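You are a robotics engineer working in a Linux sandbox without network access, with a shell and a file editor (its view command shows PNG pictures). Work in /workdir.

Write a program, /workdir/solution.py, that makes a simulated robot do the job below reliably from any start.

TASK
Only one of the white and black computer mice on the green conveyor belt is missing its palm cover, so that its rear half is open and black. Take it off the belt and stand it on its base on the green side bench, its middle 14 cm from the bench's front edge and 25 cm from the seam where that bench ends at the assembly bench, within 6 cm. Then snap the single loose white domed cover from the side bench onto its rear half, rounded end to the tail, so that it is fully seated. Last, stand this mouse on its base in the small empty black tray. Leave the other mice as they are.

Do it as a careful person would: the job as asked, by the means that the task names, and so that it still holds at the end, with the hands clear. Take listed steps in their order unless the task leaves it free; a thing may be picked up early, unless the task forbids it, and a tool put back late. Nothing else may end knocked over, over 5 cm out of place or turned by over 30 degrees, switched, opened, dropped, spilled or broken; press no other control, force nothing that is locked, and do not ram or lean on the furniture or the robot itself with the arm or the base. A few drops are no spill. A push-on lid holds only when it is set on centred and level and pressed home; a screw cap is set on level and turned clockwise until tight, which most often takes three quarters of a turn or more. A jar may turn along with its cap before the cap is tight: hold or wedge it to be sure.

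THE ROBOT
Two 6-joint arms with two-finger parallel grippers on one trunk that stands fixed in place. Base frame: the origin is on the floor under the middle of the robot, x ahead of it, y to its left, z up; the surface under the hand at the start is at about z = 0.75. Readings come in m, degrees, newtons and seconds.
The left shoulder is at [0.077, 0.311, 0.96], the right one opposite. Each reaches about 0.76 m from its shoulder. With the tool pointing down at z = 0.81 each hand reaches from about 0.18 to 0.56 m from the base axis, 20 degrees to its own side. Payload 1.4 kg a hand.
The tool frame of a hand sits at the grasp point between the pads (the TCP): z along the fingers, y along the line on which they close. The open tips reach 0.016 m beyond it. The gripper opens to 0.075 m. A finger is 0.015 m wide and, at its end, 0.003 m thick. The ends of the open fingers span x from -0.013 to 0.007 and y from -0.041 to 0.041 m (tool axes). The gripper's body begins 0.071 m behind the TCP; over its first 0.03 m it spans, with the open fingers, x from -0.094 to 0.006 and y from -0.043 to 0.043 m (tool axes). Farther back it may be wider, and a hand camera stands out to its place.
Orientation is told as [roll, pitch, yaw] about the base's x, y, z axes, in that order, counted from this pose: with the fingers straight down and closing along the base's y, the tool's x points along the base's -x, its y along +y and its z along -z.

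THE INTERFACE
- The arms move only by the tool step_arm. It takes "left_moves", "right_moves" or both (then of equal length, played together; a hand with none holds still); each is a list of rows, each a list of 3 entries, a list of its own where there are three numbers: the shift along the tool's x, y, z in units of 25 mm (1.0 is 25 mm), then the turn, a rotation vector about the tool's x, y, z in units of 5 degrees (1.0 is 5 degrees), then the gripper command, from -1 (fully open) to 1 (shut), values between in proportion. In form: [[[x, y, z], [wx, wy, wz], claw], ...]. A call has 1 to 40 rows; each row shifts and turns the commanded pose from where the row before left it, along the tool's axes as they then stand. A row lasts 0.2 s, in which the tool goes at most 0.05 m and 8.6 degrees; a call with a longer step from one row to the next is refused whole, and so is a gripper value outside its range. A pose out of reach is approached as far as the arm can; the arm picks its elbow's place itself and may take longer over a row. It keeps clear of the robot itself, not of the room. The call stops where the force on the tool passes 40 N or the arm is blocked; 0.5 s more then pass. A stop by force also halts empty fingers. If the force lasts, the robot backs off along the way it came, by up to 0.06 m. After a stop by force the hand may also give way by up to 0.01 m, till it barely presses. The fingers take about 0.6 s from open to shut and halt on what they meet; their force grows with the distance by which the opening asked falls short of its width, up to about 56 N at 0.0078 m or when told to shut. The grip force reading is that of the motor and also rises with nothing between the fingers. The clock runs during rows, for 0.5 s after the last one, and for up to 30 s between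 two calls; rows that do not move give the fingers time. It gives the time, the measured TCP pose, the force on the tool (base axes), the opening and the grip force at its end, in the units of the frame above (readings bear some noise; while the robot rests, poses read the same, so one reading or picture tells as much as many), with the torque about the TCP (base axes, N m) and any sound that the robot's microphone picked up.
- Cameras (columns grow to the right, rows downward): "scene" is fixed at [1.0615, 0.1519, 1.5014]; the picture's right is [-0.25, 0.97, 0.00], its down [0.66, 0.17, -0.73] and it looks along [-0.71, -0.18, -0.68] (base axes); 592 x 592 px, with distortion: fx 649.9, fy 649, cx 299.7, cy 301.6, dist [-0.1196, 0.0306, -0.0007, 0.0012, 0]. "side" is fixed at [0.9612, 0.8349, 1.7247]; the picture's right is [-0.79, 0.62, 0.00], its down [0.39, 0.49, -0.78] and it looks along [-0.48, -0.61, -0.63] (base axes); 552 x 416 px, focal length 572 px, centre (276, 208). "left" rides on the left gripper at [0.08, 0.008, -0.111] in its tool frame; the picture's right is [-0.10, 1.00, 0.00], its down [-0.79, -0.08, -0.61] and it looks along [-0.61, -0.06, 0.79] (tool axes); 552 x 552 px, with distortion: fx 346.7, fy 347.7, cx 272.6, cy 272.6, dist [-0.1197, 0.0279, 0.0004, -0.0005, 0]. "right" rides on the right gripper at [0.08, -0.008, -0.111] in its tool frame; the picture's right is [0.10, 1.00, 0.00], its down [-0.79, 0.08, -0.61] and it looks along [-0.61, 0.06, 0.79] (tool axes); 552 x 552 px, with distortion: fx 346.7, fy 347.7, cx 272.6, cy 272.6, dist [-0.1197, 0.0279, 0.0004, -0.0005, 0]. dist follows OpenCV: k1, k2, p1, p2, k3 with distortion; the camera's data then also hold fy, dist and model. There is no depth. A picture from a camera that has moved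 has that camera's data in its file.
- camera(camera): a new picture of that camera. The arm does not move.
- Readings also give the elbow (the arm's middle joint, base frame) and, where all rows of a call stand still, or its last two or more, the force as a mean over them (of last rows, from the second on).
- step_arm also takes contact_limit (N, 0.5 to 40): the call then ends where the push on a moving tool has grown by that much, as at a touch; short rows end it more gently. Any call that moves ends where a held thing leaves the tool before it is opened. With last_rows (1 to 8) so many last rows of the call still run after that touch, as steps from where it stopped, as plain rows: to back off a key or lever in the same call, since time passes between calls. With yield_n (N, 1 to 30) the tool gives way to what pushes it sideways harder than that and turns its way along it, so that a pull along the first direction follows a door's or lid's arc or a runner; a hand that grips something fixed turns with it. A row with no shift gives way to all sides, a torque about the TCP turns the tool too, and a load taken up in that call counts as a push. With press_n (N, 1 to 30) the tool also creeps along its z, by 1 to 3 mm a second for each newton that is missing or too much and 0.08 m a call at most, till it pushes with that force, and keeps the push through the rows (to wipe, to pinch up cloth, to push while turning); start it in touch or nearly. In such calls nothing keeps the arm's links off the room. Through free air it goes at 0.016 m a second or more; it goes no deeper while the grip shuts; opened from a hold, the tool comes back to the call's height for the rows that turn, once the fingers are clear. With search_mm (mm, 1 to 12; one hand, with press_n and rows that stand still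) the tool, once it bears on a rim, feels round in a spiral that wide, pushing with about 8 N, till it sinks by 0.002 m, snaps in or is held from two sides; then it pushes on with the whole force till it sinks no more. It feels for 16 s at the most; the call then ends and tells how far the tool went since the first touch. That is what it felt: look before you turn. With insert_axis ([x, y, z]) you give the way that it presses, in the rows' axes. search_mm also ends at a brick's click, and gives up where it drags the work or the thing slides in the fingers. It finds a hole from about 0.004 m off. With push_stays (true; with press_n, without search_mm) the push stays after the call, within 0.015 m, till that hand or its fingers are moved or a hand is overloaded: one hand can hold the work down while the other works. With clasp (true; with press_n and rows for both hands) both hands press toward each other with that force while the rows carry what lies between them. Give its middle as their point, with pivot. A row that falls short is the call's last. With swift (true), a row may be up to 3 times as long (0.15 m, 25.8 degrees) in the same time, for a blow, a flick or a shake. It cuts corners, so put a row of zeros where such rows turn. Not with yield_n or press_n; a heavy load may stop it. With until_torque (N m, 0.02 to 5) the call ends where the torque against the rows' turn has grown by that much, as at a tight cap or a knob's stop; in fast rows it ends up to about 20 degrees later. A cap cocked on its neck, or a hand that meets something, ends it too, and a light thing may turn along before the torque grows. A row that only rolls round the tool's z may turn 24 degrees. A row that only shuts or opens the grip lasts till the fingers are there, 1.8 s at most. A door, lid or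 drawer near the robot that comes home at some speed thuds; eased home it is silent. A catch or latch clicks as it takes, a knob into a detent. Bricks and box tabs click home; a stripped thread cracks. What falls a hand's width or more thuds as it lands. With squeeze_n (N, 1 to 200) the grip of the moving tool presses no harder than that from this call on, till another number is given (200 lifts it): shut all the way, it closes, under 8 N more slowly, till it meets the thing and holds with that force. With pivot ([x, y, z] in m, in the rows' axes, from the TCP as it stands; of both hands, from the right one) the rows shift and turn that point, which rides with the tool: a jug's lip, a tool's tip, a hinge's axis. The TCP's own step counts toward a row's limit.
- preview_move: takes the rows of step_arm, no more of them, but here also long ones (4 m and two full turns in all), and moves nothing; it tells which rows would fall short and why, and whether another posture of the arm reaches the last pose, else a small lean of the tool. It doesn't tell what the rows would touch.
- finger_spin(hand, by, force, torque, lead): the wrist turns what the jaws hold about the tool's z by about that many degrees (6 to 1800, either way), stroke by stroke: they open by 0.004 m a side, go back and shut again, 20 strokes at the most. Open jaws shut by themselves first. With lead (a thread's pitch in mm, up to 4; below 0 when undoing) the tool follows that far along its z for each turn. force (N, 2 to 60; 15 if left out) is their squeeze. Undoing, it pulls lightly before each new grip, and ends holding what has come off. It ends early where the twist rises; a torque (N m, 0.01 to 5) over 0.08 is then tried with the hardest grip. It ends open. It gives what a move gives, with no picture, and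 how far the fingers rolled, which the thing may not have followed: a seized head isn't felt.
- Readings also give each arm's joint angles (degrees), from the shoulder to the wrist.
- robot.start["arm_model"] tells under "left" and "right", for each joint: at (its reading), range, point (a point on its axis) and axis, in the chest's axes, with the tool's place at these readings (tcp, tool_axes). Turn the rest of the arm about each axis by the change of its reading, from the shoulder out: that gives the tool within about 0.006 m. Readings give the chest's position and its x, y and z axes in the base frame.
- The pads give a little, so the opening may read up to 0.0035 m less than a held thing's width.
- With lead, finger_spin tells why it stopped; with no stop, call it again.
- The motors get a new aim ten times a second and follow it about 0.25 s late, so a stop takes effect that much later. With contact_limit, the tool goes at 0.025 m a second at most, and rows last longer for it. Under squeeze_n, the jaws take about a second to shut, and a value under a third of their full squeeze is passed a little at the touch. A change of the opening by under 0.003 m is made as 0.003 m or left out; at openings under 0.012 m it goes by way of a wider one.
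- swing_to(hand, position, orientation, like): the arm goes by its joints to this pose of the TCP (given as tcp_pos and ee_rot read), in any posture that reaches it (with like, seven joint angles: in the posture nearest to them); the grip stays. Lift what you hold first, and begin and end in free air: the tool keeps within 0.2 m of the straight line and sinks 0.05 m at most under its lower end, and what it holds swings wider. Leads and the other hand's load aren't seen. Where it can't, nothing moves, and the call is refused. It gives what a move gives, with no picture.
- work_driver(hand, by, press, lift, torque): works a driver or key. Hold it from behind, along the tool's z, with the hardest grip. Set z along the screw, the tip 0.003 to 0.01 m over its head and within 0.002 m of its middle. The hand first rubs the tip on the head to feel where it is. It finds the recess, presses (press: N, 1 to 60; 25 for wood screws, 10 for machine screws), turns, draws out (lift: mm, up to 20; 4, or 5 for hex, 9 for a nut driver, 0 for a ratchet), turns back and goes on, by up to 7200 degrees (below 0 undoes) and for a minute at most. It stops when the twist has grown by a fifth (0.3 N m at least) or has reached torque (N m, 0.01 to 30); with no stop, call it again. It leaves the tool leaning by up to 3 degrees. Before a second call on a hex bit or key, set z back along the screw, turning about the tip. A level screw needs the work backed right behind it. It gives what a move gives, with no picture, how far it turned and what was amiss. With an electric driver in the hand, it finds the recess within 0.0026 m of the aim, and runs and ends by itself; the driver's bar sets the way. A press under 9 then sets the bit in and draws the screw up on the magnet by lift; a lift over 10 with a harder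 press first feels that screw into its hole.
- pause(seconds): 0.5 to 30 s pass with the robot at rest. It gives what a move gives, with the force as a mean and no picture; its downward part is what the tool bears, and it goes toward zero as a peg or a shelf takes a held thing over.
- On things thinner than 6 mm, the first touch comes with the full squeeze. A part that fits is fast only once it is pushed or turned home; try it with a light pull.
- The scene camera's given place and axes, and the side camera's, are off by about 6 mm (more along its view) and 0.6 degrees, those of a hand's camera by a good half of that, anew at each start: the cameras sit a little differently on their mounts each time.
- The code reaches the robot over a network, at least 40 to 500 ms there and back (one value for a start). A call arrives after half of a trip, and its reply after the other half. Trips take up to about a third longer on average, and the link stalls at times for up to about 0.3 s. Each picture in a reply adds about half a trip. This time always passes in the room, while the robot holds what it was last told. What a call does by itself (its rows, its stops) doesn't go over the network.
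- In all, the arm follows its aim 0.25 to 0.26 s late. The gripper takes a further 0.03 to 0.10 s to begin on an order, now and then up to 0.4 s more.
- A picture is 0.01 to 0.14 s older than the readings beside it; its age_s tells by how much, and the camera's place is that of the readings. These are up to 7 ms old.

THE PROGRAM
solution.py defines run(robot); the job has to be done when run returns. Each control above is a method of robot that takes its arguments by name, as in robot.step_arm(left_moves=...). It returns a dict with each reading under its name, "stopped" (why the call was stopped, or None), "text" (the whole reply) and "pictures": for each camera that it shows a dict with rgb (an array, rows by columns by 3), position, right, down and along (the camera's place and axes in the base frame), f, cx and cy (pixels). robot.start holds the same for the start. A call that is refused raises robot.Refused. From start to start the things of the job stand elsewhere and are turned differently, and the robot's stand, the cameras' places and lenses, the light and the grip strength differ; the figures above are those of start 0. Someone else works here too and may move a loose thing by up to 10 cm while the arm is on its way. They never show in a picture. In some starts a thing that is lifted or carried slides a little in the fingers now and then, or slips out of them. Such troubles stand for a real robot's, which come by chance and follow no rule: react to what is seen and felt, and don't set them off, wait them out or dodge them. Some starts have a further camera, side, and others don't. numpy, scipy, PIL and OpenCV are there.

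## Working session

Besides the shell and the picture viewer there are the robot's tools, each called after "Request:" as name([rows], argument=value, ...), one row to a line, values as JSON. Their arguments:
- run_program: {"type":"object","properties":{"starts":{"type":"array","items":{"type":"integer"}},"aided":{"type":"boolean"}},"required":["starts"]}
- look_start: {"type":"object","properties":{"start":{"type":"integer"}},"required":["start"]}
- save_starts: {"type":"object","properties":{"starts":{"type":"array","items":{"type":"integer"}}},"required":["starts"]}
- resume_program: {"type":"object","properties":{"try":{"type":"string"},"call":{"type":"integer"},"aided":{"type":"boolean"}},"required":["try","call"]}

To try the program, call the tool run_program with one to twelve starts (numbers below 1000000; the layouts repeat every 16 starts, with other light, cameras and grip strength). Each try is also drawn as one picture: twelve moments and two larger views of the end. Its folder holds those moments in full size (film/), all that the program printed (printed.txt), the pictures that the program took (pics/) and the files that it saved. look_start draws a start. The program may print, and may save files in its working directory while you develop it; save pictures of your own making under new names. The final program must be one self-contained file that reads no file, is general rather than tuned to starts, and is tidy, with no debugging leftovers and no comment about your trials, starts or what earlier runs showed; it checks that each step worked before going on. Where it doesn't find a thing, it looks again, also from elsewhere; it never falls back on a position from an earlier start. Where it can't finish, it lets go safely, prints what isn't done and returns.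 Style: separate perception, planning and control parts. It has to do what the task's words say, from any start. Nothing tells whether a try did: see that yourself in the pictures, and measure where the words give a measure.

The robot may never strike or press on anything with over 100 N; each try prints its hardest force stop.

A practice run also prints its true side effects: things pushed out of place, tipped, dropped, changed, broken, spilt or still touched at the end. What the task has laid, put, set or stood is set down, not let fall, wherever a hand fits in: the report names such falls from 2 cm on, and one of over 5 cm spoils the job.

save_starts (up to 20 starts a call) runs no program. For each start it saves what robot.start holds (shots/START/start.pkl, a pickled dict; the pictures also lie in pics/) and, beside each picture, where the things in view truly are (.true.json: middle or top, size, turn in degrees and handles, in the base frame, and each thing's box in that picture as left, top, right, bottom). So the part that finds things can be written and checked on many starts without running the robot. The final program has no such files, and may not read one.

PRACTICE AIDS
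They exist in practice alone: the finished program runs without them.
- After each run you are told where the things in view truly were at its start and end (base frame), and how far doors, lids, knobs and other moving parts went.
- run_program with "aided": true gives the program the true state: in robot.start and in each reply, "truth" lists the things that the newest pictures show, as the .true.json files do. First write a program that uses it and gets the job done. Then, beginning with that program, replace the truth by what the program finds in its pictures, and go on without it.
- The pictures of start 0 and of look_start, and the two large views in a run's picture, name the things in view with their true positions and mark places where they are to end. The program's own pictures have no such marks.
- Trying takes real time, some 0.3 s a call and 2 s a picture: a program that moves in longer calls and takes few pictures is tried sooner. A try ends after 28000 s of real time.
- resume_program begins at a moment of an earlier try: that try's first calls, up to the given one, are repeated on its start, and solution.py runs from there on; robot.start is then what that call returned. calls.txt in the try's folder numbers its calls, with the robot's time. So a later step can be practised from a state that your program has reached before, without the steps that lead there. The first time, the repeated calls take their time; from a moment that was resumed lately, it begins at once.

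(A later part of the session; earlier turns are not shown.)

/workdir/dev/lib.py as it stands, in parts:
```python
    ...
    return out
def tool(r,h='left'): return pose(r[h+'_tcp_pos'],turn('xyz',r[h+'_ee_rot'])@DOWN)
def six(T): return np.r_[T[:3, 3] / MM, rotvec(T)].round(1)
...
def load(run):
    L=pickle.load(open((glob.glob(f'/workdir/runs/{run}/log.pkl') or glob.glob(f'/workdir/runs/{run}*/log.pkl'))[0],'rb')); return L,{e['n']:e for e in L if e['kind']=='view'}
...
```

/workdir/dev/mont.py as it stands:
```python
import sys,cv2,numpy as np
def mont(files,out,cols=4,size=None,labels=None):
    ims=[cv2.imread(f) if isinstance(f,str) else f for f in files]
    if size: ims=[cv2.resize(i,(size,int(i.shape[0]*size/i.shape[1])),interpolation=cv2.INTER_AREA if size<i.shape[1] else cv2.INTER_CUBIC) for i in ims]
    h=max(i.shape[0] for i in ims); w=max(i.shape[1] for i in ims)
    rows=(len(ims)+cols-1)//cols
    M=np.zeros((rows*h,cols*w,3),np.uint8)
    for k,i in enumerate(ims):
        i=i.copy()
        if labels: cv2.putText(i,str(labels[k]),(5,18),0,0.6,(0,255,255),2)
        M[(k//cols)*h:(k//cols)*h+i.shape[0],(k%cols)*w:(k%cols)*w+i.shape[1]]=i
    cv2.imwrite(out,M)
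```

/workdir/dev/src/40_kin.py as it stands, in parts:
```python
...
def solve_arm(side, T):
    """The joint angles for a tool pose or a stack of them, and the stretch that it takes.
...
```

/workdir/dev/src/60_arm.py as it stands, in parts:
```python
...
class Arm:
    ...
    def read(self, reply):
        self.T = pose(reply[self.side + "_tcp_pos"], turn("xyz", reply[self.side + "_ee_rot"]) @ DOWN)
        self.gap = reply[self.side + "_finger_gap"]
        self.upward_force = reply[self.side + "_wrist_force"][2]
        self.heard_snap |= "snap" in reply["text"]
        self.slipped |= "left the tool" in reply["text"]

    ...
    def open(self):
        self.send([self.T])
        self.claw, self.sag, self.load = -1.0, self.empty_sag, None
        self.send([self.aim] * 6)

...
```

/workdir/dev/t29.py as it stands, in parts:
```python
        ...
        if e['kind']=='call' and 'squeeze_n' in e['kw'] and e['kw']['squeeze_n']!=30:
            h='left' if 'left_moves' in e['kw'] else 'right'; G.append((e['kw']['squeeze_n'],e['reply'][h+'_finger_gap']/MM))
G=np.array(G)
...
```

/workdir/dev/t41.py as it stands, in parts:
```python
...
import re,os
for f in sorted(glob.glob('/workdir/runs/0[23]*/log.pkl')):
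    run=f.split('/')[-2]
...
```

Request:
run_program(starts=[200010,210010,200013,200014,200012,200015,210005,210008])

```text
start 200010: the program ran to its end; ended at 252 s after 148 calls; force stops 0; side effects: none; picture: runs/037_start200010/film.png
truly, at the start (base frame, m): loose-covered mouse middle [0.696, 0.188, 0.772], turned -93.0 degrees; side bench top [0.39, 0.18, 0.75], turned -90.0 degrees; black tray top [0.421, -0.154, 0.754], turned 13.0 degrees; white palm cover middle [0.39, 0.03, 0.762], turned -90.0 degrees; black parts tray middle [0.421, -0.154, 0.76], turned 13.0 degrees; frosted light guide middle [0.565, -0.115, 0.757], turned -81.0 degrees; frosted light guide middle [0.58, -0.138, 0.759], turned 0.0 degrees; scroll wheel middle [0.605, 0.096, 0.777], turned to -0.0 degrees (shut 0.0, open 360.0); frosted light guide middle [0.593, -0.125, 0.752], turned -157.0 degrees; frosted light guide middle [0.595, -0.139, 0.758], turned -134.0 degrees; right mouse button middle [0.618, 0.111, 0.78], turned to -0.0 degrees (shut 0.0, open 1.0); frosted light guide middle [0.598, -0.151, 0.76], turned -110.0 degrees; left mouse button middle [0.608, 0.076, 0.78], turned to -0.0 degrees (shut 0.0, open 1.0); frosted light guide middle [0.605, -0.164, 0.77], turned -179.0 degrees; frosted light guide middle [0.606, -0.168, 0.761], turned -111.0 degrees; yellow speed button middle [0.629, 0.089, 0.787], slid to -0.0 (shut 0.0, open 0.001)
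truly, at the end (base frame, m): loose-covered mouse middle [0.42, -0.155, 0.773], turned -153.0 degrees; side bench top [0.39, 0.18, 0.75], turned -90.0 degrees; black tray top [0.421, -0.154, 0.754], turned 13.0 degrees; bag of light guides middle [0.405, 0.601, 0.798], turned -90.0 degrees; white palm cover middle [0.437, -0.19, 0.778], turned -154.0 degrees; yellow thumb button middle [0.387, -0.158, 0.776], slid to -0.0 (shut 0.0, open 0.001); frosted light guide middle [0.425, -0.165, 0.782], turned -153.0 degrees; yellow speed button middle [0.415, -0.147, 0.788], slid to -0.0 (shut 0.0, open 0.001); left mouse button middle [0.392, -0.14, 0.781], turned to -0.0 degrees (shut 0.0, open 1.0); scroll wheel middle [0.616, 0.4, 0.777], turned to -0.0 degrees (shut 0.0, open 360.0); right mouse button middle [0.624, 0.418, 0.78], turned to -0.0 degrees (shut 0.0, open 1.0); black parts tray middle [0.421, -0.154, 0.76], turned 13.0 degrees; left mouse button middle [0.624, 0.382, 0.78], turned to -0.0 degrees (shut 0.0, open 1.0); scroll wheel middle [0.404, -0.125, 0.778], turned to -0.0 degrees (shut 0.0, open 360.0); yellow speed button middle [0.641, 0.4, 0.787], slid to -0.0 (shut 0.0, open 0.001); right mouse button middle [0.424, -0.123, 0.781], turned to -0.0 degrees (shut 0.0, open 1.0)
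truly, parts that move: scroll wheel turns from 0 (shut) to 360 (open) degrees: -0 at the start, -0 to -0 on the way, -0 at the end; right mouse button turns from 0 (shut) to 1 (open) degrees: -0 at the start, -0 to -0 on the way, -0 at the end; left mouse button turns from 0 (shut) to 1 (open) degrees: -0 at the start, -0 to -0 on the way, -0 at the end; yellow speed button slides from 0 (shut) to 1 (open) mm: -0 at the start, -0 to -0 on the way, -0 at the end; yellow thumb button slides from 0 (shut) to 1 (open) mm: -0 at the start, -0 to -0 on the way, -0 at the end; scroll wheel turns from 0 (shut) to 360 (open) degrees: -0 at the start, -0 to -0 on the way, -0 at the end; right mouse button turns from 0 (shut) to 1 (open) degrees: -0 at the start, -0 to -0 on the way, -0 at the end; left mouse button turns from 0 (shut) to 1 (open) degrees: -0 at the start, -0 to -0 on the way, -0 at the end
Done.
end 148 t=252

start 210010: the program ran to its end; ended at 376 s after 214 calls; force stops 0; side effects: none; picture: runs/037_start210010/film.png
truly, at the start (base frame, m): loose-covered mouse middle [0.696, 0.188, 0.772], turned -93.0 degrees; side bench top [0.39, 0.18, 0.75], turned -90.0 degrees; black tray top [0.421, -0.154, 0.754], turned 13.0 degrees; white palm cover middle [0.39, 0.03, 0.762], turned -90.0 degrees; black parts tray middle [0.421, -0.154, 0.76], turned 13.0 degrees; frosted light guide middle [0.565, -0.115, 0.757], turned -81.0 degrees; frosted light guide middle [0.58, -0.138, 0.759], turned 0.0 degrees; frosted light guide middle [0.593, -0.125, 0.752], turned -157.0 degrees; frosted light guide middle [0.595, -0.139, 0.758], turned -134.0 degrees; frosted light guide middle [0.598, -0.151, 0.76], turned -110.0 degrees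; frosted light guide middle [0.605, -0.164, 0.77], turned -179.0 degrees; frosted light guide middle [0.606, -0.168, 0.761], turned -111.0 degrees; frosted light guide middle [0.62, -0.152, 0.767], turned 52.0 degrees; frosted light guide middle [0.612, -0.174, 0.754], turned -131.0 degrees; scroll wheel middle [0.605, 0.096, 0.777], turned to -0.0 degrees (shut 0.0, open 360.0); frosted light guide middle [0.62, -0.174, 0.762], turned -8.0 degrees
truly, at the end (base frame, m): loose-covered mouse middle [0.422, -0.155, 0.773], turned 20.0 degrees; side bench top [0.39, 0.18, 0.75], turned -90.0 degrees; black tray top [0.421, -0.154, 0.754], turned 13.0 degrees; bag of light guides middle [0.405, 0.601, 0.798], turned -90.0 degrees; right mouse button middle [0.414, -0.186, 0.781], turned to -0.0 degrees (shut 0.0, open 1.0); scroll wheel middle [0.434, -0.187, 0.778], turned to -0.0 degrees (shut 0.0, open 360.0); yellow speed button middle [0.426, -0.164, 0.788], slid to -0.0 (shut 0.0, open 0.001); left mouse button middle [0.449, -0.173, 0.781], turned to -0.0 degrees (shut 0.0, open 1.0); scroll wheel middle [0.616, 0.4, 0.777], turned to -0.0 degrees (shut 0.0, open 360.0); frosted light guide middle [0.419, -0.145, 0.782], turned 20.0 degrees; right mouse button middle [0.624, 0.418, 0.78], turned to -0.0 degrees (shut 0.0, open 1.0); black parts tray middle [0.421, -0.154, 0.76], turned 13.0 degrees; left mouse button middle [0.624, 0.382, 0.78], turned to -0.0 degrees (shut 0.0, open 1.0); yellow thumb button middle [0.456, -0.156, 0.776], slid to -0.0 (shut 0.0, open 0.001); yellow speed button middle [0.641, 0.4, 0.787], slid to -0.0 (shut 0.0, open 0.001); white palm cover middle [0.409, -0.118, 0.778], turned 20.0 degrees
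truly, parts that move: scroll wheel turns from 0 (shut) to 360 (open) degrees: -0 at the start, -0 to -0 on the way, -0 at the end; right mouse button turns from 0 (shut) to 1 (open) degrees: -0 at the start, -0 to -0 on the way, -0 at the end; left mouse button turns from 0 (shut) to 1 (open) degrees: -0 at the start, -0 to -0 on the way, -0 at the end; yellow speed button slides from 0 (shut) to 1 (open) mm: -0 at the start, -0 to -0 on the way, -0 at the end; yellow thumb button slides from 0 (shut) to 1 (open) mm: -0 at the start, -0 to -0 on the way, -0 at the end; left mouse button turns from 0 (shut) to 1 (open) degrees: -0 at the start, -0 to -0 on the way, -0 at the end; scroll wheel turns from 0 (shut) to 360 (open) degrees: -0 at the start, -0 to -0 on the way, -0 at the end; left mouse button turns from 0 (shut) to 1 (open) degrees: -0 at the start, -0 to 0.3 on the way, 0.3 at the end
Looking again, because the left arm was stopped
Looking again, because the left arm was stopped
Done.
end 214 t=375

start 200013: the program ran to its end; ended at 310 s after 162 calls; force stops 0; side effects: none; picture: runs/037_start200013/film.png
truly, at the start (base frame, m): loose-covered mouse middle [0.686, 0.186, 0.772], turned -125.0 degrees; side bench top [0.34, 0.08, 0.75], turned -90.0 degrees; black tray top [0.356, -0.279, 0.754], turned 98.0 degrees; bag of light guides middle [0.355, 0.5, 0.798], turned -90.0 degrees; white palm cover middle [0.34, -0.07, 0.762], turned -90.0 degrees; black parts tray middle [0.356, -0.279, 0.76], turned 98.0 degrees; frosted light guide middle [0.515, -0.215, 0.757], turned -81.0 degrees; left mouse button middle [0.554, 0.639, 0.78], turned to -0.0 degrees (shut 0.0, open 1.0); yellow thumb button middle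 [0.564, 0.623, 0.775], slid to -0.0 (shut 0.0, open 0.001); left mouse button middle [0.558, -0.024, 0.78], turned to -0.0 degrees (shut 0.0, open 1.0); frosted light guide middle [0.53, -0.238, 0.759], turned 0.0 degrees; frosted light guide middle [0.543, -0.225, 0.752], turned -157.0 degrees; scroll wheel middle [0.555, -0.004, 0.777], turned to -0.0 degrees (shut 0.0, open 360.0); yellow thumb button middle [0.568, -0.04, 0.775], slid to -0.0 (shut 0.0, open 0.001); frosted light guide middle [0.545, -0.239, 0.758], turned -134.0 degrees; frosted light guide middle [0.548, -0.251, 0.76], turned -110.0 degrees
truly, at the end (base frame, m): loose-covered mouse middle [0.354, -0.281, 0.773], turned 98.0 degrees; side bench top [0.34, 0.08, 0.75], turned -90.0 degrees; black tray top [0.356, -0.279, 0.754], turned 98.0 degrees; bag of light guides middle [0.355, 0.5, 0.798], turned -90.0 degrees; white palm cover middle [0.316, -0.286, 0.778], turned 98.0 degrees; frosted light guide middle [0.344, -0.282, 0.782], turned 98.0 degrees; yellow speed button middle [0.364, -0.28, 0.788], slid to -0.0 (shut 0.0, open 0.001); right mouse button middle [0.383, -0.296, 0.781], turned to -0.0 degrees (shut 0.0, open 1.0); scroll wheel middle [0.388, -0.276, 0.778], turned to 0.0 degrees (shut 0.0, open 360.0); black parts tray middle [0.356, -0.279, 0.76], turned 98.0 degrees; left mouse button middle [0.378, -0.259, 0.781], turned to -0.0 degrees (shut 0.0, open 1.0); yellow thumb button middle [0.363, -0.249, 0.776], slid to -0.0 (shut 0.0, open 0.001); left mouse button middle [0.554, 0.639, 0.78], turned to -0.0 degrees (shut 0.0, open 1.0); yellow thumb button middle [0.564, 0.623, 0.775], slid to -0.0 (shut 0.0, open 0.001); right mouse button middle [0.574, 0.318, 0.78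], turned to -0.0 degrees (shut 0.0, open 1.0); scroll wheel middle [0.566, 0.3, 0.777], turned to -0.0 degrees (shut 0.0, open 360.0)
truly, parts that move: left mouse button turns from 0 (shut) to 1 (open) degrees: -0 at the start, -0 to -0 on the way, -0 at the end; yellow thumb button slides from 0 (shut) to 1 (open) mm: -0 at the start, -0 to -0 on the way, -0 at the end; left mouse button turns from 0 (shut) to 1 (open) degrees: -0 at the start, -0 to -0 on the way, -0 at the end; scroll wheel turns from 0 (shut) to 360 (open) degrees: -0 at the start, -0 to -0 on the way, 0 at the end; left mouse button turns from 0 (shut) to 1 (open) degrees: -0 at the start, -0 to -0 on the way, -0 at the end; yellow speed button slides from 0 (shut) to 1 (open) mm: -0 at the start, -0 to -0 on the way, -0 at the end; right mouse button turns from 0 (shut) to 1 (open) degrees: -0 at the start, -0 to -0 on the way, -0 at the end; left mouse button turns from 0 (shut) to 1 (open) degrees: -0 at the start, -0 to -0 on the way, -0 at the end
Done.
end 162 t=310

start 200014: the program ran to its end; ended at 256 s after 159 calls; force stops 0; side effects: none; picture: runs/037_start200014/film.png
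truly, at the start (base frame, m): loose-covered mouse middle [0.714, 0.155, 0.772], turned -119.0 degrees; side bench top [0.34, 0.08, 0.75], turned -90.0 degrees; black tray top [0.38, -0.287, 0.754], turned -72.0 degrees; bag of light guides middle [0.355, 0.5, 0.798], turned -90.0 degrees; black parts tray middle [0.38, -0.287, 0.76], turned -72.0 degrees; white palm cover middle [0.34, -0.07, 0.762], turned -90.0 degrees; frosted light guide middle [0.515, -0.215, 0.757], turned -81.0 degrees; frosted light guide middle [0.53, -0.238, 0.759], turned 0.0 degrees; left mouse button middle [0.554, 0.639, 0.78], turned to -0.0 degrees (shut 0.0, open 1.0); frosted light guide middle [0.545, -0.239, 0.758], turned -134.0 degrees; yellow thumb button middle [0.564, 0.623, 0.775], slid to -0.0 (shut 0.0, open 0.001); frosted light guide middle [0.543, -0.225, 0.752], turned -157.0 degrees; frosted light guide middle [0.548, -0.251, 0.76], turned -110.0 degrees; frosted light guide middle [0.555, -0.264, 0.77], turned -180.0 degrees; scroll wheel middle [0.55, 0.659, 0.777], turned to -0.0 degrees (shut 0.0, open 360.0); frosted light guide middle [0.556, -0.268, 0.761], turned -111.0 degrees
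truly, at the end (base frame, m): loose-covered mouse middle [0.382, -0.286, 0.773], turned 107.0 degrees; side bench top [0.34, 0.08, 0.75], turned -90.0 degrees; black tray top [0.38, -0.287, 0.754], turned -72.0 degrees; bag of light guides middle [0.355, 0.5, 0.798], turned -90.0 degrees; white palm cover middle [0.345, -0.297, 0.778], turned 107.0 degrees; frosted light guide middle [0.371, -0.289, 0.782], turned 107.0 degrees; yellow speed button middle [0.391, -0.283, 0.788], slid to -0.0 (shut 0.0, open 0.001); right mouse button middle [0.412, -0.296, 0.781], turned to -0.0 degrees (shut 0.0, open 1.0); black parts tray middle [0.38, -0.287, 0.76], turned -72.0 degrees; scroll wheel middle [0.415, -0.276, 0.778], turned to 0.0 degrees (shut 0.0, open 360.0); left mouse button middle [0.402, -0.261, 0.781], turned to -0.0 degrees (shut 0.0, open 1.0); yellow thumb button middle [0.384, -0.253, 0.776], slid to -0.0 (shut 0.0, open 0.001); left mouse button middle [0.554, 0.639, 0.78], turned to -0.0 degrees (shut 0.0, open 1.0); yellow thumb button middle [0.564, 0.623, 0.775], slid to -0.0 (shut 0.0, open 0.001); scroll wheel middle [0.55, 0.659, 0.777], turned to -0.0 degrees (shut 0.0, open 360.0); right mouse button middle [0.574, 0.318, 0.78], turned to -0.0 degrees (shut 0.0, open 1.0)
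truly, parts that move: left mouse button turns from 0 (shut) to 1 (open) degrees: -0 at the start, -0 to -0 on the way, -0 at the end; yellow thumb button slides from 0 (shut) to 1 (open) mm: -0 at the start, -0 to -0 on the way, -0 at the end; scroll wheel turns from 0 (shut) to 360 (open) degrees: -0 at the start, -0 to -0 on the way, 0 at the end; scroll wheel turns from 0 (shut) to 360 (open) degrees: -0 at the start, -0 to -0 on the way, -0 at the end; right mouse button turns from 0 (shut) to 1 (open) degrees: -0 at the start, -0 to -0 on the way, -0 at the end; scroll wheel turns from 0 (shut) to 360 (open) degrees: -0 at the start, -0 to -0 on the way, -0 at the end; right mouse button turns from 0 (shut) to 1 (open) degrees: -0 at the start, -0 to -0 on the way, -0 at the end; scroll wheel turns from 0 (shut) to 360 (open) degrees: -0 at the start, -0 to -0 on the way, -0 at the end
Done.
end 159 t=255

start 200012: the program ran to its end; ended at 279 s after 169 calls; force stops 0; side effects: none; picture: runs/037_start200012/film.png
truly, at the start (base frame, m): loose-covered mouse middle [0.613, 0.251, 0.772], turned -90.0 degrees; side bench top [0.29, 0.18, 0.75], turned -90.0 degrees; black tray top [0.321, -0.15, 0.754], turned 157.0 degrees; white palm cover middle [0.29, 0.03, 0.762], turned -90.0 degrees; black parts tray middle [0.321, -0.15, 0.76], turned 157.0 degrees; frosted light guide middle [0.465, -0.115, 0.757], turned -81.0 degrees; right mouse button middle [0.518, 0.111, 0.78], turned to -0.0 degrees (shut 0.0, open 1.0); scroll wheel middle [0.505, 0.096, 0.777], turned to -0.0 degrees (shut 0.0, open 360.0); frosted light guide middle [0.48, -0.138, 0.759], turned 0.0 degrees; left mouse button middle [0.508, 0.076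, 0.78], turned to -0.0 degrees (shut 0.0, open 1.0); yellow speed button middle [0.529, 0.089, 0.787], slid to -0.0 (shut 0.0, open 0.001); frosted light guide middle [0.493, -0.125, 0.752], turned -157.0 degrees; left mouse button middle [0.524, 0.382, 0.78], turned to -0.0 degrees (shut 0.0, open 1.0); frosted light guide middle [0.495, -0.139, 0.758], turned -134.0 degrees; scroll wheel middle [0.516, 0.4, 0.777], turned to -0.0 degrees (shut 0.0, open 360.0); yellow thumb button middle [0.538, 0.369, 0.775], slid to -0.0 (shut 0.0, open 0.001)
truly, at the end (base frame, m): loose-covered mouse middle [0.324, -0.149, 0.773], turned -24.0 degrees; side bench top [0.29, 0.18, 0.75], turned -90.0 degrees; black tray top [0.321, -0.15, 0.754], turned 157.0 degrees; bag of light guides middle [0.305, 0.601, 0.798], turned -90.0 degrees; scroll wheel middle [0.516, 0.4, 0.777], turned to -0.0 degrees (shut 0.0, open 360.0); right mouse button middle [0.524, 0.418, 0.78], turned to -0.0 degrees (shut 0.0, open 1.0); left mouse button middle [0.524, 0.382, 0.78], turned to -0.0 degrees (shut 0.0, open 1.0); yellow speed button middle [0.541, 0.4, 0.787], slid to -0.0 (shut 0.0, open 0.001); yellow thumb button middle [0.538, 0.369, 0.775], slid to -0.0 (shut 0.0, open 0.001); finished mouse middle [0.55, 0.4, 0.772], turned -90.0 degrees; frosted light guide middle [0.561, 0.4, 0.781], turned -90.0 degrees; scroll wheel middle [0.31, -0.181, 0.778], turned to -0.0 degrees (shut 0.0, open 360.0); left mouse button middle [0.329, -0.181, 0.781], turned to -0.0 degrees (shut 0.0, open 1.0); right mouse button middle [0.296, -0.166, 0.781], turned to -0.0 degrees (shut 0.0, open 1.0); yellow thumb button middle [0.347, -0.173, 0.776], slid to -0.0 (shut 0.0, open 0.001); yellow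 speed button middle [0.32, -0.158, 0.788], slid to -0.0 (shut 0.0, open 0.001)
truly, parts that move: right mouse button turns from 0 (shut) to 1 (open) degrees: -0 at the start, -0 to -0 on the way, -0 at the end; scroll wheel turns from 0 (shut) to 360 (open) degrees: -0 at the start, -0 to -0 on the way, -0 at the end; left mouse button turns from 0 (shut) to 1 (open) degrees: -0 at the start, -0 to -0 on the way, -0 at the end; yellow speed button slides from 0 (shut) to 1 (open) mm: -0 at the start, -0 to -0 on the way, -0 at the end; left mouse button turns from 0 (shut) to 1 (open) degrees: -0 at the start, -0 to -0 on the way, -0 at the end; scroll wheel turns from 0 (shut) to 360 (open) degrees: -0 at the start, -0 to -0 on the way, -0 at the end; yellow thumb button slides from 0 (shut) to 1 (open) mm: -0 at the start, -0 to -0 on the way, -0 at the end; scroll wheel turns from 0 (shut) to 360 (open) degrees: -0 at the start, -0 to -0 on the way, -0 at the end
Done.
end 169 t=279

start 200015: the program ran to its end; ended at 343 s after 171 calls; force stops 0; side effects: none; picture: runs/037_start200015/film.png
truly, at the start (base frame, m): loose-covered mouse middle [0.645, 0.188, 0.772], turned -130.0 degrees; side bench top [0.34, 0.13, 0.75], turned -90.0 degrees; black tray top [0.352, -0.268, 0.754], turned 120.0 degrees; bag of light guides middle [0.355, 0.55, 0.798], turned -90.0 degrees; black parts tray middle [0.352, -0.268, 0.76], turned 120.0 degrees; white palm cover middle [0.34, -0.02, 0.762], turned -90.0 degrees; frosted light guide middle [0.515, -0.165, 0.757], turned -81.0 degrees; left mouse button middle [0.554, 0.689, 0.78], turned to -0.0 degrees (shut 0.0, open 1.0); yellow thumb button middle [0.564, 0.673, 0.775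], slid to -0.0 (shut 0.0, open 0.001); frosted light guide middle [0.53, -0.188, 0.759], turned 0.0 degrees; right mouse button middle [0.574, 0.368, 0.78], turned to -0.0 degrees (shut 0.0, open 1.0); frosted light guide middle [0.545, -0.189, 0.758], turned -134.0 degrees; scroll wheel middle [0.566, 0.35, 0.777], turned to -0.0 degrees (shut 0.0, open 360.0); frosted light guide middle [0.543, -0.175, 0.752], turned -157.0 degrees; frosted light guide middle [0.548, -0.201, 0.76], turned -110.0 degrees; frosted light guide middle [0.555, -0.214, 0.77], turned -180.0 degrees
truly, at the end (base frame, m): loose-covered mouse middle [0.36, -0.267, 0.773], turned 127.0 degrees; side bench top [0.34, 0.13, 0.75], turned -90.0 degrees; black tray top [0.352, -0.268, 0.754], turned 120.0 degrees; bag of light guides middle [0.355, 0.55, 0.798], turned -90.0 degrees; white palm cover middle [0.33, -0.291, 0.778], turned 128.0 degrees; frosted light guide middle [0.352, -0.274, 0.782], turned 127.0 degrees; yellow speed button middle [0.368, -0.262, 0.788], slid to -0.0 (shut 0.0, open 0.001); right mouse button middle [0.393, -0.266, 0.781], turned to -0.0 degrees (shut 0.0, open 1.0); black parts tray middle [0.352, -0.268, 0.76], turned 120.0 degrees; yellow thumb button middle [0.352, -0.235, 0.776], slid to -0.0 (shut 0.0, open 0.001); left mouse button middle [0.371, -0.237, 0.781], turned to -0.0 degrees (shut 0.0, open 1.0); scroll wheel middle [0.388, -0.247, 0.778], turned to -0.0 degrees (shut 0.0, open 360.0); right mouse button middle [0.574, 0.368, 0.78], turned to -0.0 degrees (shut 0.0, open 1.0); scroll wheel middle [0.566, 0.35, 0.777], turned to -0.0 degrees (shut 0.0, open 360.0); left mouse button middle [0.574, 0.332, 0.78], turned to -0.0 degrees (shut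 0.0, open 1.0); yellow speed button middle [0.591, 0.35, 0.787], slid to -0.0 (shut 0.0, open 0.001)
truly, parts that move: left mouse button turns from 0 (shut) to 1 (open) degrees: -0 at the start, -0 to -0 on the way, -0 at the end; yellow thumb button slides from 0 (shut) to 1 (open) mm: -0 at the start, -0 to -0 on the way, -0 at the end; right mouse button turns from 0 (shut) to 1 (open) degrees: -0 at the start, -0 to -0 on the way, -0 at the end; scroll wheel turns from 0 (shut) to 360 (open) degrees: -0 at the start, -0 to -0 on the way, -0 at the end; left mouse button turns from 0 (shut) to 1 (open) degrees: -0 at the start, -0 to -0 on the way, -0 at the end; yellow speed button slides from 0 (shut) to 1 (open) mm: -0 at the start, -0 to -0 on the way, -0 at the end; left mouse button turns from 0 (shut) to 1 (open) degrees: -0 at the start, -0 to -0 on the way, -0 at the end; scroll wheel turns from 0 (shut) to 360 (open) degrees: -0 at the start, -0 to -0 on the way, -0 at the end
Done.
end 171 t=342

start 210005: the program ran to its end; ended at 278 s after 165 calls; force stops 0; side effects: none; picture: runs/037_start210005/film.png
truly, at the start (base frame, m): loose-covered mouse middle [0.636, 0.129, 0.772], turned -155.0 degrees; side bench top [0.34, 0.08, 0.75], turned -90.0 degrees; black tray top [0.35, -0.358, 0.754], turned -168.0 degrees; bag of light guides middle [0.355, 0.5, 0.798], turned -90.0 degrees; white palm cover middle [0.34, -0.07, 0.762], turned -90.0 degrees; black parts tray middle [0.35, -0.358, 0.76], turned -168.0 degrees; frosted light guide middle [0.515, -0.215, 0.757], turned -81.0 degrees; frosted light guide middle [0.53, -0.238, 0.759], turned 0.0 degrees; frosted light guide middle [0.545, -0.239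, 0.758], turned -134.0 degrees; frosted light guide middle [0.543, -0.225, 0.752], turned -157.0 degrees; frosted light guide middle [0.548, -0.251, 0.76], turned -110.0 degrees; frosted light guide middle [0.555, -0.264, 0.77], turned -180.0 degrees; frosted light guide middle [0.556, -0.268, 0.761], turned -111.0 degrees; frosted light guide middle [0.57, -0.252, 0.767], turned 52.0 degrees; frosted light guide middle [0.562, -0.274, 0.754], turned -131.0 degrees; frosted light guide middle [0.57, -0.275, 0.762], turned -8.0 degrees
truly, at the end (base frame, m): loose-covered mouse middle [0.342, -0.358, 0.773], turned 12.0 degrees; side bench top [0.34, 0.08, 0.75], turned -90.0 degrees; black tray top [0.35, -0.358, 0.754], turned -168.0 degrees; bag of light guides middle [0.355, 0.5, 0.798], turned -90.0 degrees; right mouse button middle [0.33, -0.388, 0.781], turned to -0.0 degrees (shut 0.0, open 1.0); yellow speed button middle [0.344, -0.367, 0.788], slid to -0.0 (shut 0.0, open 0.001); scroll wheel middle [0.35, -0.392, 0.778], turned to 0.0 degrees (shut 0.0, open 360.0); left mouse button middle [0.366, -0.38, 0.781], turned to -0.0 degrees (shut 0.0, open 1.0); frosted light guide middle [0.34, -0.347, 0.782], turned 12.0 degrees; yellow thumb button middle [0.375, -0.364, 0.776], slid to -0.0 (shut 0.0, open 0.001); white palm cover middle [0.334, -0.32, 0.778], turned 13.0 degrees; black parts tray middle [0.35, -0.358, 0.76], turned -168.0 degrees; left mouse button middle [0.554, 0.639, 0.78], turned to -0.0 degrees (shut 0.0, open 1.0); yellow thumb button middle [0.564, 0.623, 0.775], slid to -0.0 (shut 0.0, open 0.001); right mouse button middle [0.574, 0.318, 0.78], turned to -0.0 degrees (shut 0.0, open 1.0); frosted light guide middle [0.53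, -0.238, 0.759], turned 0.0 degrees
truly, parts that move: left mouse button turns from 0 (shut) to 1 (open) degrees: -0 at the start, -0 to -0 on the way, -0 at the end; yellow thumb button slides from 0 (shut) to 1 (open) mm: -0 at the start, -0 to -0 on the way, -0 at the end; scroll wheel turns from 0 (shut) to 360 (open) degrees: -0 at the start, -0 to -0 on the way, 0 at the end; right mouse button turns from 0 (shut) to 1 (open) degrees: -0 at the start, -0 to -0 on the way, -0 at the end; scroll wheel turns from 0 (shut) to 360 (open) degrees: -0 at the start, -0 to -0 on the way, -0 at the end; right mouse button turns from 0 (shut) to 1 (open) degrees: -0 at the start, -0 to -0 on the way, -0 at the end; scroll wheel turns from 0 (shut) to 360 (open) degrees: -0 at the start, -0 to -0 on the way, -0 at the end; right mouse button turns from 0 (shut) to 1 (open) degrees: -0 at the start, -0 to -0 on the way, -0 at the end
Done.
end 165 t=277

start 210008: the program ran to its end; ended at 270 s after 160 calls; force stops 0; side effects: none; picture: runs/037_start210008/film.png
truly, at the start (base frame, m): loose-covered mouse middle [0.695, 0.179, 0.772], turned -116.0 degrees; side bench top [0.34, 0.08, 0.75], turned -90.0 degrees; black tray top [0.366, -0.364, 0.754], turned -168.0 degrees; bag of light guides middle [0.355, 0.5, 0.798], turned -90.0 degrees; white palm cover middle [0.34, -0.07, 0.762], turned -90.0 degrees; frosted light guide middle [0.515, -0.215, 0.757], turned -81.0 degrees; black parts tray middle [0.366, -0.364, 0.76], turned -168.0 degrees; frosted light guide middle [0.53, -0.238, 0.759], turned 0.0 degrees; frosted light guide middle [0.543, -0.225, 0.752], turned -157.0 degrees; frosted light guide middle [0.545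, -0.239, 0.758], turned -134.0 degrees; frosted light guide middle [0.548, -0.251, 0.76], turned -110.0 degrees; frosted light guide middle [0.555, -0.264, 0.77], turned -180.0 degrees; frosted light guide middle [0.556, -0.268, 0.761], turned -111.0 degrees; frosted light guide middle [0.57, -0.252, 0.767], turned 52.0 degrees; frosted light guide middle [0.562, -0.274, 0.754], turned -131.0 degrees; left mouse button middle [0.554, 0.639, 0.78], turned to -0.0 degrees (shut 0.0, open 1.0)
truly, at the end (base frame, m): loose-covered mouse middle [0.367, -0.364, 0.773], turned 177.0 degrees; side bench top [0.34, 0.08, 0.75], turned -90.0 degrees; black tray top [0.366, -0.364, 0.754], turned -168.0 degrees; bag of light guides middle [0.355, 0.5, 0.798], turned -90.0 degrees; white palm cover middle [0.365, -0.403, 0.778], turned 177.0 degrees; frosted light guide middle [0.367, -0.375, 0.782], turned 177.0 degrees; yellow speed button middle [0.368, -0.355, 0.788], slid to -0.0 (shut 0.0, open 0.001); yellow thumb button middle [0.337, -0.35, 0.776], slid to -0.0 (shut 0.0, open 0.001); left mouse button middle [0.351, -0.337, 0.781], turned to -0.0 degrees (shut 0.0, open 1.0); scroll wheel middle [0.369, -0.33, 0.778], turned to 0.0 degrees (shut 0.0, open 360.0); right mouse button middle [0.387, -0.339, 0.781], turned to -0.0 degrees (shut 0.0, open 1.0); black parts tray middle [0.366, -0.364, 0.76], turned -168.0 degrees; left mouse button middle [0.554, 0.639, 0.78], turned to -0.0 degrees (shut 0.0, open 1.0); yellow thumb button middle [0.564, 0.623, 0.775], slid to -0.0 (shut 0.0, open 0.001); scroll wheel middle [0.55, 0.659, 0.777], turned to -0.0 degrees (shut 0.0, open 360.0); yellow speed button middle [0.574, 0.653, 0.787], slid to -0.0 (shut 0.0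, open 0.001)
truly, parts that move: left mouse button turns from 0 (shut) to 1 (open) degrees: -0 at the start, -0 to -0 on the way, -0 at the end; yellow thumb button slides from 0 (shut) to 1 (open) mm: -0 at the start, -0 to -0 on the way, -0 at the end; scroll wheel turns from 0 (shut) to 360 (open) degrees: -0 at the start, -0 to -0 on the way, -0 at the end; yellow speed button slides from 0 (shut) to 1 (open) mm: -0 at the start, -0 to -0 on the way, -0 at the end; right mouse button turns from 0 (shut) to 1 (open) degrees: -0 at the start, -0 to -0 on the way, -0 at the end; right mouse button turns from 0 (shut) to 1 (open) degrees: -0 at the start, -0 to -0 on the way, -0 at the end; scroll wheel turns from 0 (shut) to 360 (open) degrees: -0 at the start, -0 to -0 on the way, -0 at the end; left mouse button turns from 0 (shut) to 1 (open) degrees: -0 at the start, -0 to -0 on the way, -0 at the end
Done.
end 160 t=270
```

```bash
cd /workdir/runs; for d in 037_*; do echo == $d; grep -E "plan .*room|!|lowered|TROUBLE|error|in tray" $d/out.txt | cut -c1-170; done
```

```text
== 037_start200010
  plan 4 open mouse (693 190 750 h-2 l0) left y-36 h89 t36 -> (388 186 750 h23 l0) z22  room 38
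  plan 7 open mouse (694 188 750 h-3 l1) left y-36 h89 t36 -> (388 186 750 h30 l0) z36  room 33
lowered 40 expected 36 went 38 F [1.2, 1.5, 3.2, 3.6, 5.9]
  plan 44 cover (386 30 749 h0 l0) left y24 h89 t0 -> (422 207 761 h30 l9) z50  room 50
  plan 48 cover (388 32 747 h0 l1) left y24 h89 t0 -> (422 206 765 h29 l8) z50  room 49
  plan 54 cover (386 33 745 h0 l2) left y24 h89 t0 -> (419 207 761 h30 l9) z50  room 48
error 91 [ 0.4  0.   0.8  0.1  0.  -0.9] True
   ! 98 step_arm ['heard: snap']
error 104 [ 0.2  0.2 -0.7 -0.1 -0.2 -0.7] True
  plan 104 mouse (385 187 750 h30 l1) left y28 h89 t30 -> (414 -150 753 h-62 l1) z36  room 36
  plan 107 mouse (384 187 749 h30 l1) left y28 h89 t30 -> (414 -150 753 h-62 l1) z36  room 36
  plan 113 mouse (384 187 749 h30 l1) left y28 h89 t30 -> (421 -153 759 h-62 l0) z36  room 36
lowered 139 expected 32 went 22 F [0.7, -1.7, -1.5, -1.0, -1.3]
in tray [  -1.    -0.     1.     0.9    0.2 -165.8] True
== 037_start200012
  plan 3 open mouse (596 259 751 h0 l0) left y25 h89 t24 -> (279 195 750 h59 l0) z22  room 32
  plan 6 open mouse (620 252 760 h0 l4) left y25 h89 t24 -> (279 195 750 h59 l0) z22  room 24
lowered 41 expected 23 went 20 F [0.1, -0.4, 1.5, 0.9, 4.7]
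  plan 45 cover (271 37 749 h0 l0) left y24 h89 t8 -> (304 227 767 h59 l6) z50  room 13
  plan 48 cover (295 14 752 h0 l4) left y24 h89 t8 -> (306 218 764 h60 l8) z50  room 8
  plan 54 cover (296 28 747 h0 l3) left y24 h89 t8 -> (302 237 762 h60 l5) z50  room 5
error 94 [ 0.2  0.3  0.7  0.3  0.  -0.6] True
   ! 101 step_arm ['heard: snap']
error 107 [ 0.   0.4 -0.8 -0.1 -0.4 -0.7] True
  plan 107 mouse (285 202 749 h60 l3) right y25 h89 t24 -> (326 -167 760 h65 l5) z36  room 34
  plan 112 mouse (271 203 752 h60 l3) right y25 h89 t24 -> (326 -167 760 h65 l5) z36  room 27
  plan 118 mouse (271 203 752 h60 l3) right y25 h89 t24 -> (316 -144 754 h65 l2) z36  room 27
lowered 161 expected 32 went 34 F [1.3, 1.3, 0.8, 2.5, 4.7]
in tray [ 2.1  0.6  2.3  0.3  0.3 -0.5] True
== 037_start200013
  plan 3 open mouse (681 191 749 h-35 l0) left y-36 h89 t36 -> (342 95 750 h-83 l0) z22  room 36
  plan 6 open mouse (694 183 762 h-35 l4) left y-36 h89 t36 -> (342 95 750 h-83 l0) z22  room 36
   ! 35 step_arm ['heard: click, click']
lowered 35 expected 22 went 18 F [0.2, 0.9, 2.2, 2.8, 4.5]
  plan 39 cover (338 -64 749 h1 l0) left y24 h89 t0 -> (353 59 767 h-82 l9) z50  room 36
  plan 42 cover (339 -89 754 h-1 l3) left y24 h89 t0 -> (351 46 763 h-82 l6) z50  room 32
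  plan 48 cover (342 -83 753 h0 l2) left y24 h89 t0 -> (351 51 766 h-83 l7) z50  room 35
error 96 [ 0.4 -0.4  1.3  0.2  0.1  0.1] True
   ! 103 step_arm ['heard: snap']
error 109 [ 0.1  0.2 -0.9 -0.3 -0.3  0.1] True
  plan 109 mouse (347 89 753 h-83 l3) right y35 h-89 t0 -> (355 -302 762 h-171 l4) z36  room 30
  plan 114 mouse (340 114 755 h-83 l2) right y35 h-89 t0 -> (355 -302 762 h-171 l4) z36  room 29
  plan 120 mouse (340 114 755 h-83 l2) right y35 h-89 t0 -> (357 -279 754 h-173 l1) z36  room 29
lowered 155 expected 32 went 33 F [0.9, -0.3, -0.2, 3.1, 3.9]
in tray [  1.5   1.2   1.    0.   -1.3 180. ] True
== 037_start200014
  plan 3 open mouse (706 148 750 h-29 l0) left y-35 h89 t40 -> (328 94 750 h-91 l0) z22  room 27
  plan 9 open mouse (716 149 759 h-29 l1) left y-35 h89 t40 -> (328 94 750 h-91 l0) z22  room 23
lowered 42 expected 20 went 16 F [1.0, 0.6, 2.3, 2.3, 4.3]
  plan 46 cover (325 -78 750 h0 l0) left y24 h89 t0 -> (329 55 766 h-91 l7) z50  room 23
  plan 50 cover (336 -79 749 h0 l1) left y24 h89 t0 -> (324 48 760 h-91 l6) z50  room 34
  plan 56 cover (338 -79 753 h0 l1) left y24 h89 t0 -> (326 52 764 h-90 l6) z50  room 36
error 92 [ 0.4 -0.2  1.   0.2 -0.2 -0.5] True
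   ! 99 step_arm ['heard: snap']
error 105 [ 0.   0.2 -0.3  0.  -0.1 -0.4] True
  plan 105 mouse (327 90 750 h-90 l1) right y35 h-89 t0 -> (363 -298 757 h-162 l0) z36  room 30
  plan 110 mouse (325 108 758 h-94 l3) right y35 h-89 t0 -> (363 -298 757 h-162 l0) z36  room 34
  plan 116 mouse (325 108 758 h-94 l3) right y35 h-89 t0 -> (383 -288 755 h-166 l0) z36  room 34
lowered 152 expected 32 went 34 F [0.0, -0.3, 1.2, 1.8, 3.6]
in tray [ -0.6   5.2   1.1   0.7  -1.3 179.7] True
== 037_start200015
  plan 3 open mouse (634 194 750 h-39 l0) left y32 h89 t36 -> (339 144 750 h-97 l0) z22  room 22
  plan 6 open mouse (653 183 761 h-41 l4) left y32 h89 t36 -> (339 144 750 h-97 l0) z22  room 19
lowered 39 expected 23 went 21 F [0.3, 0.2, 2.3, 2.9, 3.2]
  plan 43 cover (336 -16 749 h0 l0) left y24 h89 t0 -> (340 105 766 h-96 l9) z50  room 34
  plan 47 cover (337 -40 753 h-1 l3) left y24 h89 t0 -> (337 96 759 h-96 l6) z50  room 31
  plan 53 cover (338 -32 756 h-1 l2) left y24 h89 t0 -> (336 101 765 h-97 l7) z50  room 33
error 96 [-0.1 -0.2  1.   0.1 -0.   0.3] True
   ! 103 step_arm ['heard: snap']
error 109 [ 0.2 -0.  -0.7 -0.4 -0.1  0.2] True
  plan 109 mouse (343 139 752 h-96 l3) right y28 h-89 t8 -> (345 -264 752 h-142 l0) z36  room 23
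  plan 114 mouse (334 176 763 h-93 l4) right y23 h-89 t16 -> (345 -264 752 h-142 l0) z36  room 40
  plan 120 mouse (334 176 763 h-93 l4) right y23 h-89 t16 -> (359 -265 759 h-141 l1) z36  room 40
lowered 163 expected 32 went 34 F [2.0, 0.9, 1.3, 1.4, 4.9]
in tray [   3.2   10.7    0.5    0.2    1.2 -172.9] True
== 037_start210005
  plan 3 open mouse (626 127 750 h-64 l0) left y34 h89 t40 -> (337 86 750 h-67 l0) z22  room 9
  plan 9 open mouse (640 130 755 h-61 l0) left y-36 h89 t36 -> (337 86 750 h-90 l0) z22  room 29
lowered 34 expected 21 went 19 F [1.5, 1.4, 1.8, 1.9, 4.9]
  plan 38 cover (334 -74 749 h-4 l0) left y24 h89 t0 -> (339 51 764 h-89 l9) z50  room 33
  plan 42 cover (338 -81 753 h3 l1) left y24 h89 t0 -> (329 41 764 h-89 l7) z50  room 33
  plan 48 cover (351 -77 752 h3 l1) left y24 h89 t0 -> (336 45 766 h-89 l7) z50  room 41
error 93 [ 0.3 -0.3  1.1  0.2 -0.1  0.5] True
   ! 100 step_arm ['heard: snap']
error 106 [ 0.2  0.2 -0.4 -0.2 -0.3  0.3] True
  plan 106 mouse (336 84 753 h-90 l2) right y35 h-89 t0 -> (343 -363 752 h-92 l0) z36  room 32
  plan 111 mouse (327 112 754 h-89 l4) right y35 h-89 t0 -> (343 -363 752 h-92 l0) z36  room 34
  plan 117 mouse (327 112 754 h-89 l4) right y35 h-89 t0 -> (355 -356 758 h106 l3) z36  room 34
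lowered 158 expected 32 went 34 F [0.7, 0.0, 0.1, 2.1, 4.1]
in tray [-6.   2.1  3.6 -1.   0.2 -0.3] True
== 037_start210008
  plan 3 open mouse (675 167 750 h-25 l0) left y-36 h89 t36 -> (316 97 750 h-98 l0) z22  room 43
  plan 6 open mouse (690 178 744 h-25 l2) left y-36 h89 t36 -> (316 97 750 h-98 l0) z22  room 24
   ! 39 step_arm ['heard: click']
lowered 39 expected 22 went 25 F [1.2, 2.3, 2.3, 3.6, 4.2]
  plan 43 cover (316 -85 749 h1 l0) left y24 h89 t0 -> (312 59 759 h-97 l9) z50  room 15
  plan 47 cover (334 -63 750 h0 l2) left y24 h89 t0 -> (309 64 764 h-98 l9) z50  room 37
  plan 53 cover (337 -61 745 h0 l2) left y24 h89 t0 -> (312 65 762 h-98 l9) z50  room 39
error 95 [ 0.6 -0.1  0.5 -0.1 -0.5  0.1] True
   ! 102 step_arm ['heard: snap']
error 108 [ 0.1  0.  -0.9 -0.4 -0.4  0.4] True
  plan 108 mouse (318 103 751 h-97 l2) right y35 h-89 t0 -> (341 -382 754 h101 l0) z36  room 30
  plan 113 mouse (311 116 757 h-99 l4) right y35 h-89 t0 -> (341 -382 754 h101 l0) z36  room 36
  plan 119 mouse (311 116 757 h-99 l4) right y35 h-89 t0 -> (372 -371 755 h-94 l2) z36  room 36
lowered 153 expected 32 went 33 F [1.7, 2.1, 3.0, 3.4, 4.4]
in tray [  2.1   1.    0.7  -1.   -3.9 164.4] True
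== 037_start210010
  plan 3 open mouse (697 181 749 h-3 l0) left y-36 h89 t36 -> (389 185 750 h30 l0) z22  room 35
  plan 6 open mouse (693 188 748 h-3 l1) left y-36 h89 t36 -> (389 185 750 h-82 l0) z50  room 33
   ! 19 step_arm ['stopped in row 7 (left hand): the held thing left the tool; the commanded pose is now the measured one']
   TROUBLE 19 the left arm was stopped ['stand_on_bench', 'fetch', 'pick', 'move']
  plan 25 open mouse (687 182 749 h-4 l0) left y-35 h89 t40 -> (389 185 750 h52 l0) z22  room 48
  plan 28 open mouse (684 192 749 h-4 l1) left y-35 h89 t40 -> (389 185 750 h-82 l0) z50  room 47
   ! 45 step_arm ['stopped in row 8 (left hand): the held thing left the tool; the commanded pose is now the measured one']
   TROUBLE 45 the left arm was stopped ['stand_on_bench', 'fetch', 'move']
  plan 51 open mouse (603 191 749 h-29 l0) left y27 h89 t28 -> (389 185 750 h-105 l0) z22  room 30
  plan 57 open mouse (598 199 751 h-30 l1) left y27 h89 t28 -> (389 185 750 h75 l0) z22  room 31
lowered 91 expected 21 went 22 F [-0.1, -0.2, 2.6, 3.2, 3.5]
  plan 96 cover (395 21 749 h3 l0) left y24 h89 t0 -> (399 223 762 h74 l7) z50  room 48
  plan 100 cover (387 31 748 h0 l0) left y24 h89 t0 -> (401 222 765 h74 l7) z50  room 49
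  plan 106 cover (386 32 747 h0 l1) left y24 h89 t0 -> (399 221 761 h74 l8) z50  room 49
error 142 [ 0.1  0.   0.5  0.2 -0.3 -0.1] True
   ! 149 step_arm ['heard: snap']
error 155 [ 0.1  0.4 -0.9 -0.  -0.3 -0.2] True
  plan 155 mouse (388 184 748 h74 l1) left y20 h-89 t24 -> (413 -151 753 h101 l1) z36  room 22
  plan 158 mouse (391 192 748 h74 l1) left y20 h-89 t24 -> (413 -151 753 h101 l1) z36  room 21
  plan 164 mouse (391 192 748 h74 l1) left y20 h-89 t24 -> (422 -151 757 h109 l1) z36  room 21
lowered 204 expected 32 went 32 F [0.3, 0.7, 1.3, 1.4, 1.8]
in tray [ 1.8 -3.9  0.9 -0.9 -0.   7. ] True
```

```bash
cd /workdir/dev; export OMP_NUM_THREADS=1 OPENBLAS_NUM_THREADS=1; cat > t42.py <<'E'
from lib import *
import re,os
rows=[]
for f in sorted(glob.glob('/workdir/runs/0[23]*/log.pkl')):
    run=f.split('/')[-2]
    if run[:3] in ('023','024','020'): continue
    txt=open(f.replace('log.pkl','out.txt')).read()
    L=pickle.load(open(f,'rb'))
    calls={e['n']:e for e in L if e['kind']=='call'}
    for m in re.finditer(r'lowered (\d+) expected (\d+) went (-?\d+)',txt):
        n=int(m[1]); k=n
        if calls[n]['name']!='step_arm': continue
        side='left' if 'left_moves' in calls[n]['kw'] else 'right'
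        while calls[k]['name']=='step_arm' and len(calls[k]['kw'].get(side+'_moves',[]))==2: k-=1
        z=[calls[j]['reply'][side+'_tcp_pos'][2]*1000 for j in range(k,n+1)]
        F=[calls[j]['reply'][side+'_wrist_force'][2] for j in range(k,n+1)]
        T=tool(calls[n]['reply'],side); st=solve_arm(side,T)[1]
        rows.append(dict(run=run,n=n,exp=int(m[2]),went=int(m[3]),z=z,F=F,stretch=st,side=side,after=[calls[j]['reply'][side+'_tcp_pos'][2]*1000 for j in range(n+1,n+3) if j in calls]))
pickle.dump(rows,open('low.pkl','wb'))
E
python t42.py; python - <<'E'
import pickle,numpy as np
np.set_printoptions(precision=1,suppress=True,linewidth=220)
R=pickle.load(open('/workdir/dev/low.pkl','rb')); print(len(R))
N=[r for r in R if r['run'][:3] not in('035','036')]
print(np.histogram([r['went']-r['exp'] for r in N],np.arange(-16,18,2)))
for r in N:
    rise=r['F'][-1]-np.median(r['F'][:-2])
    if r['went']-r['exp']<-6 or rise<1.6: print(r['run'],r['n'],r['exp'],r['went'],'%.3f'%r['stretch'],'\n   dz',-np.diff(r['z']),'\n   F',np.array(r['F']))
E
```

```text
Traceback (most recent call last):
  File "/workdir/dev/t42.py", line 15, in <module>
    z=[calls[j]['reply'][side+'_tcp_pos'][2]*1000 for j in range(k,n+1)]
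       ~~~~~~~~~~~~~~~~~^^^^^^^^^^^^^^^^^
KeyError: 'left_tcp_pos'
Traceback (most recent call last):
  File "<stdin>", line 3, in <module>
FileNotFoundError: [Errno 2] No such file or directory: '/workdir/dev/low.pkl'
```

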